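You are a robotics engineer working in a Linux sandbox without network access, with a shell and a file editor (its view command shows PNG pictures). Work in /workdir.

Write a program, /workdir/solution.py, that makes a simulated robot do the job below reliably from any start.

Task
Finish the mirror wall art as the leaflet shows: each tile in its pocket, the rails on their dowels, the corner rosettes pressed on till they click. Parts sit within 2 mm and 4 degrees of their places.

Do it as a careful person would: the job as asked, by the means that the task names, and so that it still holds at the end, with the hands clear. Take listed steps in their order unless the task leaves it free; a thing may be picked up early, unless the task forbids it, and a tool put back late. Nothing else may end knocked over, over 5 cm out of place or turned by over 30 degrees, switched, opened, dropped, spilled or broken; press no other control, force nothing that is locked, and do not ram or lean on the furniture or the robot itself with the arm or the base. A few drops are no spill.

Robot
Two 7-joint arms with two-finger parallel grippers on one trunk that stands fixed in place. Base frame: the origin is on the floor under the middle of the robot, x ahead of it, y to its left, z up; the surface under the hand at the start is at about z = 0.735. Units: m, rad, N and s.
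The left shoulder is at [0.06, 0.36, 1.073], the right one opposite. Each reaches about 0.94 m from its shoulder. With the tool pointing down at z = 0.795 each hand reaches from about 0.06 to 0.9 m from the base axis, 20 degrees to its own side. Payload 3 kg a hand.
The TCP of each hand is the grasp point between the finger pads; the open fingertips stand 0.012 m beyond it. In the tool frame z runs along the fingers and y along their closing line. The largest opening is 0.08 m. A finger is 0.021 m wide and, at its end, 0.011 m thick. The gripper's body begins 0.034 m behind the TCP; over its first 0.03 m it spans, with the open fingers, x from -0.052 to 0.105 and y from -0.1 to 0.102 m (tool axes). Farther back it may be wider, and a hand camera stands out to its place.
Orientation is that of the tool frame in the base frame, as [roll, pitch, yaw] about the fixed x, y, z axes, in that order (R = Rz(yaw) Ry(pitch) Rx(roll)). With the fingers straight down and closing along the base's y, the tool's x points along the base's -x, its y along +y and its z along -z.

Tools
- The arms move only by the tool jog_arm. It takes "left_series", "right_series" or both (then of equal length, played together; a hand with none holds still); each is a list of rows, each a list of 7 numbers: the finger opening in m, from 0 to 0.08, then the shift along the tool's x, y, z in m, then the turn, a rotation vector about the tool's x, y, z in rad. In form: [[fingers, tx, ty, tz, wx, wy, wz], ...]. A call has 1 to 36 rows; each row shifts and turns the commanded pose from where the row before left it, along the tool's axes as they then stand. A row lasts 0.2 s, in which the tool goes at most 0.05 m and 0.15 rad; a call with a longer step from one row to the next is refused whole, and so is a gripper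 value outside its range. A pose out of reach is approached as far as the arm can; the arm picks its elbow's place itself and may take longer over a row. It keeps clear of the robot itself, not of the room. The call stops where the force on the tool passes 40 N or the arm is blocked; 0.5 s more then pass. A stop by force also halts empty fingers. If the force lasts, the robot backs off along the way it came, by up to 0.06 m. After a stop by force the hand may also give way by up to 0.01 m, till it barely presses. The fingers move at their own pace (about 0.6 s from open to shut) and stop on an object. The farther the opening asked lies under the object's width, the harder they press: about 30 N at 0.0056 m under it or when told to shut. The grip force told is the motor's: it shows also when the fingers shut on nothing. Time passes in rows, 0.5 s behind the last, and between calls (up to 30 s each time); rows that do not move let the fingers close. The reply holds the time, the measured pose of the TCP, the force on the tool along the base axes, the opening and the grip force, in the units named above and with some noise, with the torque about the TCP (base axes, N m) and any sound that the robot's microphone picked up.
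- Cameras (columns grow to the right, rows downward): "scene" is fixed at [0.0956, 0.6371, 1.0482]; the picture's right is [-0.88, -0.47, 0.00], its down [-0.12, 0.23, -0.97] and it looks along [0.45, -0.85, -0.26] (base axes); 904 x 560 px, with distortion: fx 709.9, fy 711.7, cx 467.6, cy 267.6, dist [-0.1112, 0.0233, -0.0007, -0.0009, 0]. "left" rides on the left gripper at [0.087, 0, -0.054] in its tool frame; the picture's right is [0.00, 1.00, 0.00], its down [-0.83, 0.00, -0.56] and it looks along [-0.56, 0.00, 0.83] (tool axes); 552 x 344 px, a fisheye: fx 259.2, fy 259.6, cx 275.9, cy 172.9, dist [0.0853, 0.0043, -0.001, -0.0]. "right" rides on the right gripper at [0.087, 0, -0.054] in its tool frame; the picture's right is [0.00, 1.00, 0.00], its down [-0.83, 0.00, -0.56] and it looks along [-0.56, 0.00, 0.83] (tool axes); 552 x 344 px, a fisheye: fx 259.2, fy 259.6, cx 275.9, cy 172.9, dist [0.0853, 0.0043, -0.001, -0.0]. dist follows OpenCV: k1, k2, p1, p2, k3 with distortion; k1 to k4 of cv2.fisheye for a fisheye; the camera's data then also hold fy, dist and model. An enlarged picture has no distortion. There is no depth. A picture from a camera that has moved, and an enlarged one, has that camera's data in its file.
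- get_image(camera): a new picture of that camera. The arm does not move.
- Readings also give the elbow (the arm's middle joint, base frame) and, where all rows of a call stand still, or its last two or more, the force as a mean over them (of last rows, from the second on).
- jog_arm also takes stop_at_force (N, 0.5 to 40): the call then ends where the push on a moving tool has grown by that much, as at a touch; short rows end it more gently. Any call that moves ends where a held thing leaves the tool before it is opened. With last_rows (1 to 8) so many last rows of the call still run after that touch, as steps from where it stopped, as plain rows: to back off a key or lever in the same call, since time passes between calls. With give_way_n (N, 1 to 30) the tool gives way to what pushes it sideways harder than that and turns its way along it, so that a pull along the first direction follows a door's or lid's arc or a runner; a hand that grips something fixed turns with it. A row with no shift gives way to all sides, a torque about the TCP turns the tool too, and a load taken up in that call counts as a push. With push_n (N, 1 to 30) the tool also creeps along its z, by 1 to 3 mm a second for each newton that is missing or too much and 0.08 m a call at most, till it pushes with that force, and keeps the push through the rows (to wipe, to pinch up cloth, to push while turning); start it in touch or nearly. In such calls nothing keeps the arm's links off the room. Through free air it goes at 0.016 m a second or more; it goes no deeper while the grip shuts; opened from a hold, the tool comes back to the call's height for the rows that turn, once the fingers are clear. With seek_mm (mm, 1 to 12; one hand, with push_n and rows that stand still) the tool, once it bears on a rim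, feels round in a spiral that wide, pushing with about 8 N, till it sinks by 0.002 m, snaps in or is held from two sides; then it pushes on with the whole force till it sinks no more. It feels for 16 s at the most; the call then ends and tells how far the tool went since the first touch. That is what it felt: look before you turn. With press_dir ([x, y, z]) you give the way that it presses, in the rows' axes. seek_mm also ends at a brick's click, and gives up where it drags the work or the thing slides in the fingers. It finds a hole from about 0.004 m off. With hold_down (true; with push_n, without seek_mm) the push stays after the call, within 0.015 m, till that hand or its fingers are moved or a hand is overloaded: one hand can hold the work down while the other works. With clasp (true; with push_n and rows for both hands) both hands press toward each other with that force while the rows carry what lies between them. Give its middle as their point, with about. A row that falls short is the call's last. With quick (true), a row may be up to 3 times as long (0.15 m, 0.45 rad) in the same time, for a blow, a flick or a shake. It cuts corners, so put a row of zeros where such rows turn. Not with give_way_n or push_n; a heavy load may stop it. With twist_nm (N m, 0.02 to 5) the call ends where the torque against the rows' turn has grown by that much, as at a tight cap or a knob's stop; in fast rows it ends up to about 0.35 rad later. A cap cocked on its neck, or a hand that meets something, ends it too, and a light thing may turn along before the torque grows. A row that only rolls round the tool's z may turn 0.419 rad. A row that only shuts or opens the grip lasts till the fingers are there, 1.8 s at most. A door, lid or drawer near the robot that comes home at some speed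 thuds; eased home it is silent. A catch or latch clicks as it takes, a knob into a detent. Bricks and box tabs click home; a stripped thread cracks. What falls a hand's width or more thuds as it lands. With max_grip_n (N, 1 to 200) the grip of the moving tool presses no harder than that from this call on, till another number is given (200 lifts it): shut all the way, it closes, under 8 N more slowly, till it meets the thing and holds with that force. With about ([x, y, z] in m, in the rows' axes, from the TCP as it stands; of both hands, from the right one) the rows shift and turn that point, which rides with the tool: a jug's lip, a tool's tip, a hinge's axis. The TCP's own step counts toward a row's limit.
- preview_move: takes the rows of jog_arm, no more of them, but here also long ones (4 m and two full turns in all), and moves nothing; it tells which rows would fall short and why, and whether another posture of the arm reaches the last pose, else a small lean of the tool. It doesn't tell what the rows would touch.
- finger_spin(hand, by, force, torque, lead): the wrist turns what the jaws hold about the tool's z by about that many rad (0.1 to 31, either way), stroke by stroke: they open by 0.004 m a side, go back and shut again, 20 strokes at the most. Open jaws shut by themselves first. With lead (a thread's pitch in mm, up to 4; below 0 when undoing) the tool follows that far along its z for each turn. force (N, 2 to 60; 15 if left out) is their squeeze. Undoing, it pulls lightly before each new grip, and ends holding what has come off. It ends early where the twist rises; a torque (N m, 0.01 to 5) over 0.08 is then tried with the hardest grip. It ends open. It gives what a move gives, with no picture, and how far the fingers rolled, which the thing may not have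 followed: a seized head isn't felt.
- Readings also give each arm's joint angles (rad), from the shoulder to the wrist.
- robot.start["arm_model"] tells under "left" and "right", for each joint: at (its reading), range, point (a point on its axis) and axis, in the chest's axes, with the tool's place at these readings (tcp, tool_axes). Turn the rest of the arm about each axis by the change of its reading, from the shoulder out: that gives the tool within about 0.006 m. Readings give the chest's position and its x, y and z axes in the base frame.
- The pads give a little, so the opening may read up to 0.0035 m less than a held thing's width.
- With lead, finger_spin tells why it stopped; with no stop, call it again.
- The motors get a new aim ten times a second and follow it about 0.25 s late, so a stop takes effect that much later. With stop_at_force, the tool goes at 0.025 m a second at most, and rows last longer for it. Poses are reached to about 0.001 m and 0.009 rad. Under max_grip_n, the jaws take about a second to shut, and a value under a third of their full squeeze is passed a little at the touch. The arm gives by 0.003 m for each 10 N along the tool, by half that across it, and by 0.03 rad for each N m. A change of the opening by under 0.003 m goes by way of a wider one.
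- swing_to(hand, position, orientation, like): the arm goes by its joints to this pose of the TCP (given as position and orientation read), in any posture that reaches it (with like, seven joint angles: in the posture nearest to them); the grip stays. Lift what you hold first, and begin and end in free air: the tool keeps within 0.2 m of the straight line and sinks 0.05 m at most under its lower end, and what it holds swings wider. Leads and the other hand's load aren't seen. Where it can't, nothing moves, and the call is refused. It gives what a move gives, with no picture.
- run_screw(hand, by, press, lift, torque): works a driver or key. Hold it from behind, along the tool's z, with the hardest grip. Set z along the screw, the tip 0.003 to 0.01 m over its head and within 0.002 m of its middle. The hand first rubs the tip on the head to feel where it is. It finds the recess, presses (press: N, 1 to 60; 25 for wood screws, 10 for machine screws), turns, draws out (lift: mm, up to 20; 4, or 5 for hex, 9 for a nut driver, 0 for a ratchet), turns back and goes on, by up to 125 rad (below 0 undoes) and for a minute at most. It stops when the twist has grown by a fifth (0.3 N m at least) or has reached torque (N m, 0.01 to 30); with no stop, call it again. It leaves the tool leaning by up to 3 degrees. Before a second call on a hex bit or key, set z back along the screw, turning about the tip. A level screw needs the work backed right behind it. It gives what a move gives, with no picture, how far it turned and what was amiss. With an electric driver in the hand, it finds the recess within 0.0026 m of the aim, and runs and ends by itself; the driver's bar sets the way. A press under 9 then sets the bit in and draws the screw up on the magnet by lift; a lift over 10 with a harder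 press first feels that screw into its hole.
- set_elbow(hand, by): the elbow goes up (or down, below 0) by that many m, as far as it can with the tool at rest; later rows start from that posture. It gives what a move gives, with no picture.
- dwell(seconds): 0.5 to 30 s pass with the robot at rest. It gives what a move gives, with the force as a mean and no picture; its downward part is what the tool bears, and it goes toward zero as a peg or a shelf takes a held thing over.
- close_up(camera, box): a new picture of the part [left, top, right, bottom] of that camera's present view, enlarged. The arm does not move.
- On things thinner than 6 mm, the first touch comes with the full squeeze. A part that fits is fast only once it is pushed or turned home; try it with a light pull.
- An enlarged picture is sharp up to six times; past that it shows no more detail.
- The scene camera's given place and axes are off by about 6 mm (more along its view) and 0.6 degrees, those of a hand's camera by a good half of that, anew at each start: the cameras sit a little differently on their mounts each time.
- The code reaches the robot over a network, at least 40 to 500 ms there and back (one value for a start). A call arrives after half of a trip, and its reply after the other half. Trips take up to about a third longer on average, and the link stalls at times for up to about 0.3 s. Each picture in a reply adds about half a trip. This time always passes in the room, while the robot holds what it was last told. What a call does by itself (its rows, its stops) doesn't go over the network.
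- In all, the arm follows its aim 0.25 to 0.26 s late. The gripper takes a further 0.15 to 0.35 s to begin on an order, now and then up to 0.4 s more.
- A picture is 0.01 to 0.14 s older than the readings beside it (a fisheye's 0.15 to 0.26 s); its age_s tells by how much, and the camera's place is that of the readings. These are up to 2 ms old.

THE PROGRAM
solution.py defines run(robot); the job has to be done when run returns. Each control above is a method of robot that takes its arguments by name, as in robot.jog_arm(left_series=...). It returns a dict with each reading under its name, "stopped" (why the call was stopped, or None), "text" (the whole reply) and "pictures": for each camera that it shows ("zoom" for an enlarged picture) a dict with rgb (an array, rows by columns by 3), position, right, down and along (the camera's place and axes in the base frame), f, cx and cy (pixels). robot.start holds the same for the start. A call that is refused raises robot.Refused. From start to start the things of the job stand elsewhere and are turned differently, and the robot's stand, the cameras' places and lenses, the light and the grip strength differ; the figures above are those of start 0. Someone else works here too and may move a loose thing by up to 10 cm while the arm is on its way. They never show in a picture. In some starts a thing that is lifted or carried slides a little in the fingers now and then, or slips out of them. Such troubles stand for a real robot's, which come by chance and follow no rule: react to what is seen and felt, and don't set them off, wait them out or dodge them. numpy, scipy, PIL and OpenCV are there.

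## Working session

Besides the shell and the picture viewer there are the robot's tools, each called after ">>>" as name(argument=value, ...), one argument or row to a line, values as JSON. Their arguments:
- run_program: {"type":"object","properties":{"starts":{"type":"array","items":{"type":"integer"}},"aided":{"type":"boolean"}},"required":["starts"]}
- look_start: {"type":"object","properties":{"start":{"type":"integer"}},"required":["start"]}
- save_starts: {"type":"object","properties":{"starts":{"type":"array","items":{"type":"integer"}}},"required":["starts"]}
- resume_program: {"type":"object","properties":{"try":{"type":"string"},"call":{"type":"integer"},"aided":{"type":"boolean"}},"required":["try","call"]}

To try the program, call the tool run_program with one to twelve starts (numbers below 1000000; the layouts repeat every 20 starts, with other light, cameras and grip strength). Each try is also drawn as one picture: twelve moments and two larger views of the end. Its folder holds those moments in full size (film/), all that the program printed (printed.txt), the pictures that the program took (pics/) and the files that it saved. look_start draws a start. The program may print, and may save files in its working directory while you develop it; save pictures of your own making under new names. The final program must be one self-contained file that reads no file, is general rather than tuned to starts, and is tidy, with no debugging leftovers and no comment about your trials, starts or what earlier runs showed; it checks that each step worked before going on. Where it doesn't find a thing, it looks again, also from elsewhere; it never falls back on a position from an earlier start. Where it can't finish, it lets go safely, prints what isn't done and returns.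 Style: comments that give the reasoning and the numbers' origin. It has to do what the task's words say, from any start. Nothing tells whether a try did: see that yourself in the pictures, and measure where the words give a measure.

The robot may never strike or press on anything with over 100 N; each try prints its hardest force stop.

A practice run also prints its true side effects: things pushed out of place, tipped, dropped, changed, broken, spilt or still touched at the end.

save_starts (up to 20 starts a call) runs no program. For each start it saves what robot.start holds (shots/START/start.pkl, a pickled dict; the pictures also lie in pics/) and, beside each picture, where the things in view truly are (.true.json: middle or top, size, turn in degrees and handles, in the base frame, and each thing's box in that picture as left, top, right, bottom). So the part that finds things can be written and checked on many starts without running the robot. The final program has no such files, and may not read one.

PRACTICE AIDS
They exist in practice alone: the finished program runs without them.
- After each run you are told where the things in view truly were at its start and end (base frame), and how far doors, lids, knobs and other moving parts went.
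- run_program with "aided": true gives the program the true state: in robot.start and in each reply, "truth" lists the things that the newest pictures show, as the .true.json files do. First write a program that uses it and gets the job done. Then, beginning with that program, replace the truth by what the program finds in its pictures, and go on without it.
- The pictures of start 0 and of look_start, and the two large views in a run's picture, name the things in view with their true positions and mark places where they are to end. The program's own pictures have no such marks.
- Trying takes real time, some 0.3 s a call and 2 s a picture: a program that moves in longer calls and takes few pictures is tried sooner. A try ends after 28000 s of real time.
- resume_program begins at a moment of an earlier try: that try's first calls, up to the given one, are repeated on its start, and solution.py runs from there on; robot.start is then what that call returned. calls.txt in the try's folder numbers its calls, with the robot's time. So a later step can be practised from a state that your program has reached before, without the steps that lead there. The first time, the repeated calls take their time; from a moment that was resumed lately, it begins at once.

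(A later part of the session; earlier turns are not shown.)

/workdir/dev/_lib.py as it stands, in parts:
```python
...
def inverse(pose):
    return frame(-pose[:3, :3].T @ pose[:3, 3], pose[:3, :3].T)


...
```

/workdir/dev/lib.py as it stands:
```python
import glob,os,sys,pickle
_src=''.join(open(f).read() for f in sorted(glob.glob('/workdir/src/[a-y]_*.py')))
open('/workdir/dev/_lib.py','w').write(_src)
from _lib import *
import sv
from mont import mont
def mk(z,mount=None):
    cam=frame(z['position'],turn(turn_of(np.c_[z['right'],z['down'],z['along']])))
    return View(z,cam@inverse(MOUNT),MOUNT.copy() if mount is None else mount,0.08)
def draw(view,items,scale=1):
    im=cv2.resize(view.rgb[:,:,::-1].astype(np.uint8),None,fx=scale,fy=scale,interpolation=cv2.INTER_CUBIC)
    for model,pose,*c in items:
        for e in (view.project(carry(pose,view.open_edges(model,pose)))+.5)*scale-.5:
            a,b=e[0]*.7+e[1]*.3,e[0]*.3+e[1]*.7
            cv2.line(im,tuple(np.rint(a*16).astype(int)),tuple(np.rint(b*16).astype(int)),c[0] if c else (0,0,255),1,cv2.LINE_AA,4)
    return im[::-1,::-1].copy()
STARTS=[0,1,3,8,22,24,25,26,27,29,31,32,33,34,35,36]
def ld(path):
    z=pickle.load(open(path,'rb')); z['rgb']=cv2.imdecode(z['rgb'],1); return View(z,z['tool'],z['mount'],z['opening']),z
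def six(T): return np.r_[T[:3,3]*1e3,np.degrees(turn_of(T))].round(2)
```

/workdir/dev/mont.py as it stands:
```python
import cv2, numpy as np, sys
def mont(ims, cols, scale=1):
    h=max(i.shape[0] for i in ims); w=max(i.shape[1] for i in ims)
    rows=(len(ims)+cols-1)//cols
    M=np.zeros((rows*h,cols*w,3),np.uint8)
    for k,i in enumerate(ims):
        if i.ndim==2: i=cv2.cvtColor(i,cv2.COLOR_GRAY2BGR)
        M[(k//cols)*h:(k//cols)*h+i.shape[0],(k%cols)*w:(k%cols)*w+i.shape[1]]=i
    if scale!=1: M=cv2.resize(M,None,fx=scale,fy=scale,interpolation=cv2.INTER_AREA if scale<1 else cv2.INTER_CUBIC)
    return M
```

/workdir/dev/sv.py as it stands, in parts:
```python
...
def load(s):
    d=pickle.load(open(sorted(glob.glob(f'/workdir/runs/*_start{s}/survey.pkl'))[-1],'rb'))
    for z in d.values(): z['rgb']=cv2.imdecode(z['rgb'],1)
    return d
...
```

```bash
cd /workdir/dev && python3 - <<'E'
from lib import *
import matplotlib; matplotlib.use('Agg'); import matplotlib.pyplot as plt
D=pickle.load(open('../runs/013_start22/data.pkl','rb')); n=len(D)//2
fig,ax=plt.subplots(4,2,figsize=(18,13))
for c,d in enumerate((D[:n],D[n:])):
    C0=d[0][1]
    cm=np.array([six(inverse(C0)@x[1]) for x in d]); me=np.array([six(inverse(C0)@x[2]) for x in d]); q=np.array([x[3] for x in d])
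    for k in range(2): ax[0,c].plot(cm[:,k],':',c='rg'[k]); ax[0,c].plot(me[:,k],'.-',c='rg'[k])
    ax[1,c].plot(me[:,2]-cm[:,2],'.-')
    for k in range(3): ax[2,c].plot(cm[:,3+k],':',c='rgb'[k]); ax[2,c].plot(me[:,3+k],'.-',c='rgb'[k])
    for k in range(7): ax[3,c].plot((q[:,k]-q[0,k])*1e3,'.-',label=str(k+1))
    ax[3,c].set_ylim(-25,25); ax[3,c].legend(ncol=7)
for a in ax.ravel(): a.grid()
plt.tight_layout(); plt.savefig('t.png',dpi=90)
E
```

```text
Traceback (most recent call last):
  File "<stdin>", line 2, in <module>
ModuleNotFoundError: No module named 'matplotlib'
```

View /workdir/dev/t.png

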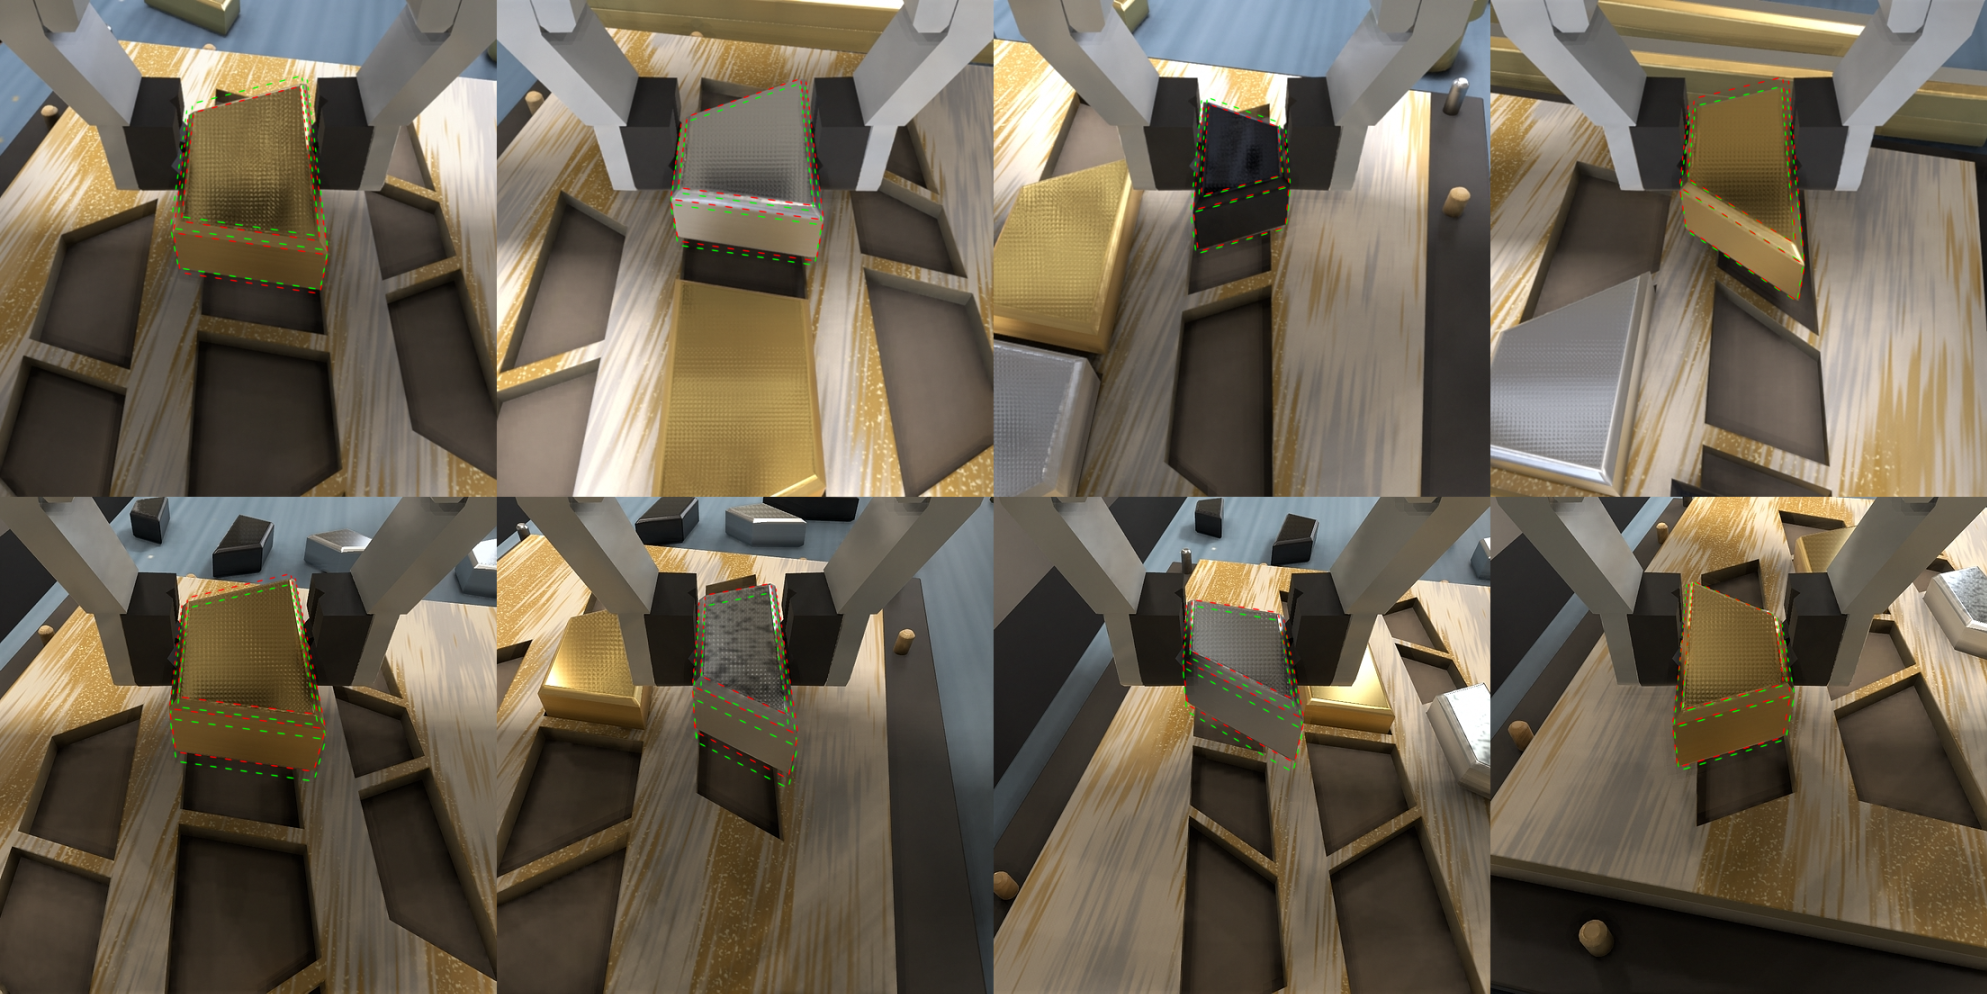

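```bash
cd /workdir; ls; ls src dev runs; wc -l src/*.py
```

```text
dev
pics
runs
shots
solution.py
src
start0
dev:
_lib.py
ba.py
ba2.py
base.py
bev.py
cal.pkl
cal.py
geo.py
geo2.py
geo3.py
geo4.py
lib.py
m0.png
m12.png
m6.png
mk.sh
mont.py
obs.pkl
panel_ortho.png
pockets.pkl
res.py
st.py
sv.py
t.png
t2.png
tiles.pkl
tt.py
views.pkl
x1.py
x2.py
xbase.py

runs:
002_start1
003_start0
004_start0
005_start0
006_start0
006_start1
006_start3
006_start8
007_start0
008_start1
008_start8
009_start1
010_start10
011_start22
011_start24
011_start25
011_start26
011_start27
011_start29
011_start31
011_start32
011_start33
011_start34
011_start35
011_start36
012_start22
012_start26
013_start22

src:
a_geom.py
b_kit.py
c_vision.py
d_survey.py
e_arm.py
  134 src/a_geom.py
   87 src/b_kit.py
  204 src/c_vision.py
  218 src/d_survey.py
  150 src/e_arm.py
  793 total
```

```bash
cd /workdir; cat src/a_geom.py src/b_kit.py
```

```text
import itertools

import cv2
import numpy as np
from scipy import ndimage
from scipy.optimize import least_squares
from scipy.spatial import ConvexHull
from scipy.spatial.transform import Rotation

MM = 0.001
TABLE = 0.735                      # height of the table top, from the robot's description
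UP = np.array([0.0, 0.0, 1.0])


# ---------------------------------------------------------------- geometry

def frame(position=(0, 0, 0), axes=np.eye(3)):
    """A pose as a 4 x 4 matrix."""
    pose = np.eye(4)
    pose[:3, :3], pose[:3, 3] = axes, position
    return pose


def turn(vector):
    return Rotation.from_rotvec(vector).as_matrix()


def turn_of(axes):
    return Rotation.from_matrix(axes[:3, :3]).as_rotvec()


def nudge(six):
    """The pose that shifts by the first three numbers and turns by the last three."""
    return frame(six[:3], turn(six[3:6]))


def inverse(pose):
    return frame(-pose[:3, :3].T @ pose[:3, 3], pose[:3, :3].T)


def carry(pose, points):
    return np.asarray(points) @ pose[:3, :3].T + pose[:3, 3]


def flat(x, y, yaw=0.0, z=TABLE):
    """The pose of a thing that stands upright."""
    return frame((x, y, z), turn(UP * yaw))


def yaw_of(pose):
    return np.arctan2(pose[1, 0], pose[0, 0])


def shifted(pose, by):
    return frame(pose[:3, 3] + by, pose[:3, :3])


def wrap(angle):
    return (angle + np.pi) % (2 * np.pi) - np.pi


def heading(angle):
    return np.array([np.cos(angle), np.sin(angle), 0.0])


def apart(a, b):
    """Distance between two points, seen from above."""
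    return float(np.hypot(a[0] - b[0], a[1] - b[1]))


def ring(outline, z):
    return np.c_[outline, np.full(len(outline), z)]


def rectangle(half_x, half_y):
    return np.array([[-half_x, -half_y], [half_x, -half_y], [half_x, half_y], [-half_x, half_y]])


def circle(radius, count=24):
    angles = np.arange(count) * 2 * np.pi / count
    return radius * np.c_[np.cos(angles), np.sin(angles)]


def inset(outline, by):
    """A counter-clockwise convex outline with each side moved inward."""
    ahead = np.roll(outline, -1, 0) - outline
    after = ahead[:, ::-1] * [-1, 1] / np.linalg.norm(ahead, axis=1)[:, None]
    before = np.roll(after, 1, 0)
    return outline + by * (before + after) / (1 + (before * after).sum(1))[:, None]


def sides(points):
    return list(zip(points, np.roll(points, -1, 0)))


def chop(lines, length):
    """Cuts lines into short pieces; the picture is asked about each piece on its own."""
    pieces = []
    for a, b in lines:
        points = np.linspace(a, b, max(1, round(np.linalg.norm(b - a) / length)) + 1)
        pieces += zip(points[:-1], points[1:])
    return np.array(pieces)


class Solid:
    """A convex body, kept as its corners and its planes (outward normal, offset)."""

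    def __init__(self, corners, planes=None):
        self.corners = np.asarray(corners, float)
        self.planes = np.unique(ConvexHull(self.corners).equations.round(7), axis=0) if planes is None else planes
        self.box = self.corners.min(0), self.corners.max(0)

    def at(self, pose):
        return Solid(carry(pose, self.corners), self.planes @ inverse(pose))

    def heights(self, points):
        return points @ self.planes[:, :3].T + self.planes[:, 3]

    def gap(self, other):
        """A distance that the two bodies keep at the least; below 0 they may overlap."""
        return max(self.heights(other.corners).min(0).max(), other.heights(self.corners).min(0).max())

    def hides(self, eye, points, skin=0.15 * MM):
        """Which of the points the body covers. The skin keeps its own front edges in sight."""
        start, end = self.heights(points) + skin, self.heights(eye)[..., None, :] + skin
        share = start / np.where(start == end, 1e-12, start - end)
        enters = np.where(start > 0, np.where(end < 0, share, np.inf), 0).max(-1)
        leaves = np.where(end > 0, np.where(start < 0, share, -np.inf), 1).min(-1)
        return enters < leaves


def block(xs, ys, zs):
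    return Solid(np.array(list(itertools.product(xs, ys, zs))))


# ---------------------------------------------------------------- the kit
# All measures of the kit, in mm, are taken from calibrated close-ups of its parts. The panel's
# frame has its origin under the panel's middle, x along its length and z up, as the leaflet draws it.

BASE, FACE = (149, 109, 8), (125, 85, 21.4)         # half length, half width, height
POCKET_FLOOR, PLAY = 16, 0.6                       # the play is on each side of a tile
ROW_TURN = np.radians(12)
# Leaflet step, colour, the row's offset and width, then the pocket's middle along the row,
# its length at half width, and the slant of its two ends in degrees.
TILES = [
    (2, "silver", 0, 30, -76.45, 40.6, 25, -25),
    (2, "gold", 0, 30, -26.06, 51.7, -25, 11),
    (2, "silver", 0, 30, 24.05, 39.6, 11, -31),
    (2, "black", 0, 30, 72.4, 48.65, -31, 18),
    (3, "gold", 42, 20, -73.05, 37.7, -27, 31),
    (3, "black", 42, 20, -34.05, 31.7, 31, -21.5),
    (3, "silver", 42, 20, 10.0, 47.65, -22, 35),
    (4, "black", -43, 24, -15.0, 45.8, -30, 18.5),
    (4, "silver", -43, 24, 28.6, 32.6, 18.5, 40),
    (4, "gold", -43, 24, 71.55, 44.8, 40, -22),
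]
TILE_RINGS = [(0, 0.3), (0, 12.2), (1.6, 14)]      # inset and height: foot, shoulder, top of the bevel
RAIL_RINGS = [(0, 0), (0, 19), (3, 22)]
RAIL_WIDTH, LONG_RAIL, SHORT_RAIL = 18, 243, 163
STUD = (136, 96)                                   # the rails' dowels stand on the lines between the studs
ROSETTE_STEM = [(13, 0), (13, 24)]                 # radius and height
ROSETTE_CAP = [(18, 24), (18, 32), (16, 34)]
ROSETTE_GEM = [(13, 35), (7.5, 38)]


class Model:
    """A thing's shape: the edges that a picture can show, and the solids that it fills."""

    def __init__(self, lines, solids, piece, faint=3.0):
        self.edges, self.solids = chop(lines, piece * MM), solids
        self.faint = faint                         # the slope of colour, per pixel, that counts as half an edge


class Shape(Model):
    """One sort of part, with its origin under its middle and x along its length."""

    def __init__(self, kind, name, colour, width, layers, period, piece):
        layers = [[points * MM for points in rings] for rings in layers]
        lines = [line for rings in layers for points in rings for line in sides(points)]
        if kind != "rosette":
            lines += zip(layers[0][0], layers[0][1])
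        super().__init__(lines, [Solid(np.vstack(rings)) for rings in layers], piece)
        self.kind, self.name, self.colour, self.width = kind, name, colour, width * MM
        self.period = period                       # the turn after which it looks the same, 0 if round
        self.corners = np.vstack([solid.corners for solid in self.solids])
        self.height = self.corners[:, 2].max()
        self.radius = np.hypot(*self.corners[:, :2].T).max()


def prism(outline, rings):
    return [[ring(inset(outline, by), z) for by, z in rings]]


def build_kit():
    """The panel's model and its seats in the leaflet's order, each as (step, shape, pose on the panel)."""
    seats, lines = [], []
    for step, colour, offset, width, middle, length, left, right in TILES:
        half, slants = width / 2 + PLAY, np.tan(np.radians([left, right]))
        pocket = np.array([[-length / 2 - half * slants[0], -half], [length / 2 - half * slants[1], -half],
                           [length / 2 + half * slants[1], half], [-length / 2 + half * slants[0], half]])
        outline = inset(pocket, PLAY)
        name = f"{colour} tile {np.ptp(outline[:, 0]):.0f} x {width}"
        seat = flat(0, 0, ROW_TURN, 0) @ flat(middle * MM, offset * MM, 0, POCKET_FLOOR * MM)
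        seats.append((step, Shape("tile", name, colour, width, prism(outline, TILE_RINGS), 2 * np.pi, 3.5), seat))
        lines += sides(carry(seat, ring(pocket, FACE[2] - POCKET_FLOOR) * MM))
    for name, length, (x, y), yaw in (("long rail", LONG_RAIL, (0, STUD[1]), 0),
                                      ("short rail", SHORT_RAIL, (STUD[0], 0), np.pi / 2)):
        rings = prism(rectangle(length / 2, RAIL_WIDTH / 2), RAIL_RINGS)
        rail = Shape("rail", name, "gold", RAIL_WIDTH, rings, np.pi, 5)
        seats += [(5, rail, flat(side * x * MM, side * y * MM, yaw, BASE[2] * MM)) for side in (1, -1)]
    layers = [[ring(circle(r), z) for r, z in rings] for rings in (ROSETTE_STEM, ROSETTE_CAP, ROSETTE_GEM)]
    rosette = Shape("rosette", "rosette", "gold", 2 * ROSETTE_CAP[0][0], layers, 0, 5)
    seats += [(6, rosette, flat(x * MM, y * MM, 0, BASE[2] * MM)) for x, y in rectangle(*STUD)]
    slabs = [[ring(rectangle(x, y), z) * MM for z in (0, top)] for x, y, top in (BASE, FACE)]
    lines += sides(slabs[1][1]) + sides(slabs[0][1]) + sides(slabs[0][0])
    return Model(lines, [Solid(np.vstack(rings)) for rings in slabs], 7, faint=7.0), seats


PANEL, SEATS = build_kit()
SHAPES = list(dict.fromkeys(shape for _, shape, _ in SEATS))
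```

```bash
cd /workdir; cat src/c_vision.py
```

```text
# ---------------------------------------------------------------- pictures

# A hand camera's place and axes (right, down, along) in the tool's frame, as the robot gives them.
MOUNT = frame((0.0868, 0, -0.054), np.array([[0, 1, 0], [-0.8269, 0, -0.5624], [-0.5624, 0, 0.8269]]).T)
MOUNT[:3, :3] = turn(turn_of(MOUNT))


def finger_solids(opening, margin=0.0):
    """The two fingers in the tool's frame: 21 mm wide, 11 mm thick at the tip, thicker toward the hand."""
    levels = [(12 * MM + margin, 11 * MM), (-25 * MM, 21 * MM), (-34 * MM, 24 * MM)]
    return [Solid([(x * (10.5 * MM + margin), side * y, z) for x in (-1, 1) for z, thick in levels
                   for y in (opening / 2 - margin, opening / 2 + thick + margin)]) for side in (-1, 1)]


class View:
    """An enlarged picture (it has no distortion) with the pose of the tool that took it."""

    def __init__(self, picture, tool, mount, opening):
        self.rgb = np.asarray(picture["rgb"], np.float32)
        # The root evens out the contrast between the black tiles and the glare of the mirrors.
        self.tone = cv2.GaussianBlur(16 * np.sqrt(self.rgb + 4), (0, 0), 0.7)
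        self.logs = np.log(cv2.GaussianBlur(self.rgb, (0, 0), 1.0) + 6)
        self.f = picture["f"]
        self.centre = np.array([picture["cx"], picture["cy"]]) - 0.5
        self.tool, self.mount, self.opening = tool, mount, opening

    @property
    def camera(self):
        return self.tool @ self.mount

    def pixels(self, seen):
        """Pixels of points that are given in the camera's frame."""
        return self.centre + self.f * seen[..., :2] / np.maximum(seen[..., 2:], 0.01)

    def project(self, points):
        return self.pixels(carry(inverse(self.camera), points))

    def inside(self, pixels, border=0):
        return ((pixels >= border) & (pixels <= np.array(self.rgb.shape[1::-1]) - 1 - border)).all(-1)

    def on_level(self, pixels, z):
        """Where the rays through these pixels meet the height z."""
        rays = (np.asarray(pixels, float) - self.centre) / self.f
        rays = np.concatenate([rays, np.ones_like(rays[..., :1])], -1) @ self.camera[:3, :3].T
        return self.camera[:3, 3] + rays * (z - self.camera[2, 3]) / np.minimum(rays[..., 2:], -1e-3)

    def fingers(self):
        return [solid.at(self.tool) for solid in finger_solids(self.opening, 1.5 * MM)]

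    def open_edges(self, model, pose, covers=()):
        """The model's edges that are in the picture and neither behind itself nor behind the covers."""
        middles = carry(pose, model.edges.mean(1))
        ends = self.project(carry(pose, model.edges))
        seen = self.inside(ends, 4).all(1) & (np.linalg.norm(ends[:, 1] - ends[:, 0], axis=1) > 1.5)
        for solid in [solid.at(pose) for solid in model.solids] + list(covers):
            seen &= ~solid.hides(self.camera[:3, 3], middles)
        return model.edges[seen]

    def slopes(self, ends, reach):
        """How steeply the colour changes across short lines, every half pixel up to reach to either side."""
        along = ends[:, 1] - ends[:, 0]
        across = along[:, ::-1] * [-1, 1] / np.linalg.norm(along, axis=1)[:, None]
        offsets = np.arange(-2 * reach - 1, 2 * reach + 2) / 2
        spots = ends[:, None, 0] + along[:, None] * np.linspace(0.1, 0.9, 7)[:, None]
        spots = (spots[:, :, None] + across[:, None, None] * offsets[:, None]).astype(np.float32)
        tones = cv2.remap(self.tone, spots.reshape(-1, len(offsets), 2), None, cv2.INTER_LINEAR,
                          borderMode=cv2.BORDER_REPLICATE).reshape(len(ends), 7, -1, 3).mean(1)
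        return np.linalg.norm(tones[:, 2:] - tones[:, :-2], axis=2), across


def strength(slope, faint):
    """Between 0 and 1, so that one glaring edge counts no more than one that is just clear."""
    return slope ** 2 / (slope ** 2 + faint ** 2)


def fit_pose(view, model, pose, spread, span=(), covers=None):
    """Corrects a thing's pose till its edges lie on those in the picture.

    spread tells how far off the pose may be, as shifts and turns along the thing's own axes.
    A grid search as wide as span comes first, because the two lines of a bevel would trap a plain
    descent. Returns the pose and the match: the share of the edges that the picture confirms.
    """
    edges = view.open_edges(model, pose, view.fingers() if covers is None else covers)
    if len(edges) < 8:
        return pose, 0.0
    start, numbers = inverse(view.camera) @ pose, np.zeros(6)

    def measure(edges, reach):
        """The picture's edges near each piece: their weight, their offset, and how the piece moves."""
        ends, *moved = [view.pixels(carry(start @ nudge(numbers + step), edges))
                        for step in 1e-5 * np.eye(7, 6, -1)]
        slope, across = view.slopes(ends, reach)
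        left, middle, right = slope[:, :-2], slope[:, 1:-1], slope[:, 2:]
        bend = np.minimum(left - 2 * middle + right, -1e-6)
        where = (np.arange(1, 4 * reach) - 2 * reach + np.clip((left - right) / (2 * bend), -0.5, 0.5)) / 2
        # A weak ripple beside a strong edge is only that edge's fringe.
        fringe = np.sqrt(middle / (ndimage.maximum_filter1d(middle, 9, axis=1) + 1e-6))
        peaks = np.where((middle >= left) & (middle > right), strength(middle, model.faint) * fringe, 0)
        return peaks, where, np.einsum("kec,ec->ek", (np.array(moved) - ends).mean(2) / 1e-5, across)

    def nearest(peaks, where, expected, width):
        votes = peaks * np.exp(-0.5 * ((where - expected[:, None]) / width) ** 2)
        best = np.arange(len(votes)), votes.argmax(1)
        return where[best], votes[best]

    searched, few = np.flatnonzero(span), edges[::1 + len(edges) // 200]
    span = np.array(span, float)[searched]
    while len(searched):
        pixels = np.abs(measure(few, 1)[2][:, searched]) * span
        reach, typical = int(min(pixels.sum(1).max(), 150)) + 4, np.percentile(pixels, 80, axis=0) + 1e-6
        step = 1.2
        while np.prod(2 * np.ceil(typical / step) + 1) > 20000:
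            step *= 1.2
        counts = np.ceil(typical / step).astype(int)
        grid = np.stack(np.meshgrid(*[np.linspace(-1, 1, 2 * n + 1) for n in counts]), -1).reshape(-1, len(span)) * span
        peaks, _, gain = measure(few, reach)
        wide = ndimage.gaussian_filter1d(ndimage.maximum_filter1d(peaks, 2 * int(step) + 1, axis=1), step, axis=1)
        columns = np.rint(2 * gain[:, searched] @ grid.T).astype(int) + 2 * reach - 1
        numbers[searched] += grid[np.take_along_axis(wide, columns.clip(0, wide.shape[1] - 1), 1).sum(0).argmax()]
        if step < 1.8:
            break
        span *= 2.0 / counts.clip(4)
    stiffness = np.maximum(spread, 1e-6) ** -2.0
    for widths in ((2.5, 2.0, 1.5), (1.2, 1.0, 1.0, 1.0)):
        peaks, where, gain = measure(edges, 8)
        change = np.zeros(6)
        for width in widths:
            offset, weight = nearest(peaks, where, gain @ change, width)
            change = np.linalg.solve(gain.T @ (gain * weight[:, None]) + np.diag(stiffness),
                                     gain.T @ (offset * weight) - numbers * stiffness)
        numbers += change
    return pose @ nudge(numbers), float(nearest(peaks, where, gain @ change, 1.2)[1].mean())


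def sliding(shift, yaw, lift=0.0, tilt=0.0):
    """The six numbers of spread or span for a thing that stands upright."""
    return np.array([shift, shift, lift, tilt, tilt, yaw])


def calibrate(sightings):
    """The camera's true mount and the panel's pose, from the panel's poses as single views have them."""
    mount, panel = sightings[0][0].mount, sightings[0][1]
    marks = PANEL.edges[::12, 0]

    def unpack(numbers):
        return mount @ nudge(numbers[:6]), flat(*numbers[6:])

    def errors(numbers):
        true_mount, true_panel = unpack(numbers)
        wrong = [numbers[:3] / (4 * MM), numbers[3:6] / 0.01, [(numbers[9] - TABLE) / (1 * MM)]]
        for view, pose in sightings:
            seen = view.project(carry(pose, marks))
            predicted = view.pixels(carry(inverse(view.tool @ true_mount) @ true_panel, marks))
            wrong.append((predicted - seen)[view.inside(seen)].ravel())
        return np.concatenate(wrong)

    result = least_squares(errors, np.r_[np.zeros(6), panel[:2, 3], yaw_of(panel), TABLE], x_scale=MM)
    return *unpack(result.x), float(np.sqrt(np.mean(result.fun[7:] ** 2)))


def search(view, shapes, spot, radius, yaw=0.0, swing=np.pi):
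    """Tries each shape at each place and turn near a spot; returns (match, shape, pose), the best first.

    The picture is laid flat at the height of the shapes' shoulder, where a part's outline is the same
    wherever it stands. Each cell of that map tells how strong an edge it holds in each of 12 directions.
    """
    cell, fine, level = 1 * MM, 3, TABLE + 0.85 * shapes[0].height
    steps = int(radius / cell)
    half = steps + int((max(shape.radius for shape in shapes) + 2 * shapes[0].height) / cell)
    axis = (np.arange(fine * (2 * half + 1)) - fine * half - fine // 2) * cell / fine
    x, y = np.meshgrid(spot[0] + axis, spot[1] + axis)
    pixels = view.project(np.stack([x, y, np.full_like(x, level)], -1)).astype(np.float32)
    laid = cv2.remap(view.tone, pixels, None, cv2.INTER_CUBIC, borderMode=cv2.BORDER_REPLICATE)
    eye = view.camera[:3, 3]
    pixel = np.linalg.norm(eye - [*spot[:2], level]) / view.f / (cell / fine)
    dx, dy = (cv2.Sobel(laid, cv2.CV_32F, *order, scale=max(pixel, 0.7) / 8) for order in ((1, 0), (0, 1)))
    cos2, sin2 = (cv2.GaussianBlur(part.sum(2), (0, 0), 1.2) for part in (dx * dx - dy * dy, 2 * dx * dy))
    sharp, angle = strength(np.hypot(cos2, sin2) ** 0.5, 3.0), np.arctan2(sin2, cos2) / 2
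    maps = np.array([cv2.resize(sharp * np.exp(-16 * np.sin(angle - k * np.pi / 12) ** 2), (2 * half + 1,) * 2,
                                interpolation=cv2.INTER_AREA) for k in range(12)], np.float32)
    windows = np.lib.stride_tricks.sliding_window_view(maps, (2 * steps + 1,) * 2, axis=(1, 2))
    found = []
    for shape in shapes:
        reach = min(swing, shape.period / 2)
        yaws = yaw + np.linspace(-reach, reach, 1 + int(2 * reach * shape.radius / (2 * MM)))
        axes, lever = turn(yaws[:, None] * UP), np.array([*spot[:2], TABLE]) - eye
        hidden = np.any([solid.hides(-lever @ axes, shape.edges.mean(1)) for solid in shape.solids], 0)
        ends = np.einsum("yij,epj->yepi", axes, shape.edges) + lever
        ends = ends[..., :2] * (level - eye[2]) / ends[..., 2:] - lever[:2]
        along = ends[:, :, 1] - ends[:, :, 0]
        directions = np.rint(np.arctan2(along[..., 0], -along[..., 1]) * 12 / np.pi).astype(int) % 12
        cells = (np.rint(ends.mean(2) / cell).astype(int) + half - steps).clip(0, 2 * (half - steps))
        scores = np.array([windows[directions[k, seen], cells[k, seen, 1], cells[k, seen, 0]].mean(0)
                           for k, seen in enumerate(~hidden)])
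        k, row, column = np.unravel_index(scores.argmax(), scores.shape)
        found.append((scores.max(), shape, flat(*(spot[:2] + (np.array([column, row]) - steps) * cell), yaws[k])))
    refined = []
    for _, shape, pose in sorted(found, key=lambda item: -item[0])[:5]:
        swing = 2.5 * MM / shape.radius if shape.period else 0
        pose, match = fit_pose(view, shape, pose, sliding(3 * MM, 2 * swing, 0.3 * MM), sliding(2 * MM, swing))
        refined.append((match, shape, pose))
    return sorted(refined, key=lambda item: -item[0])
```

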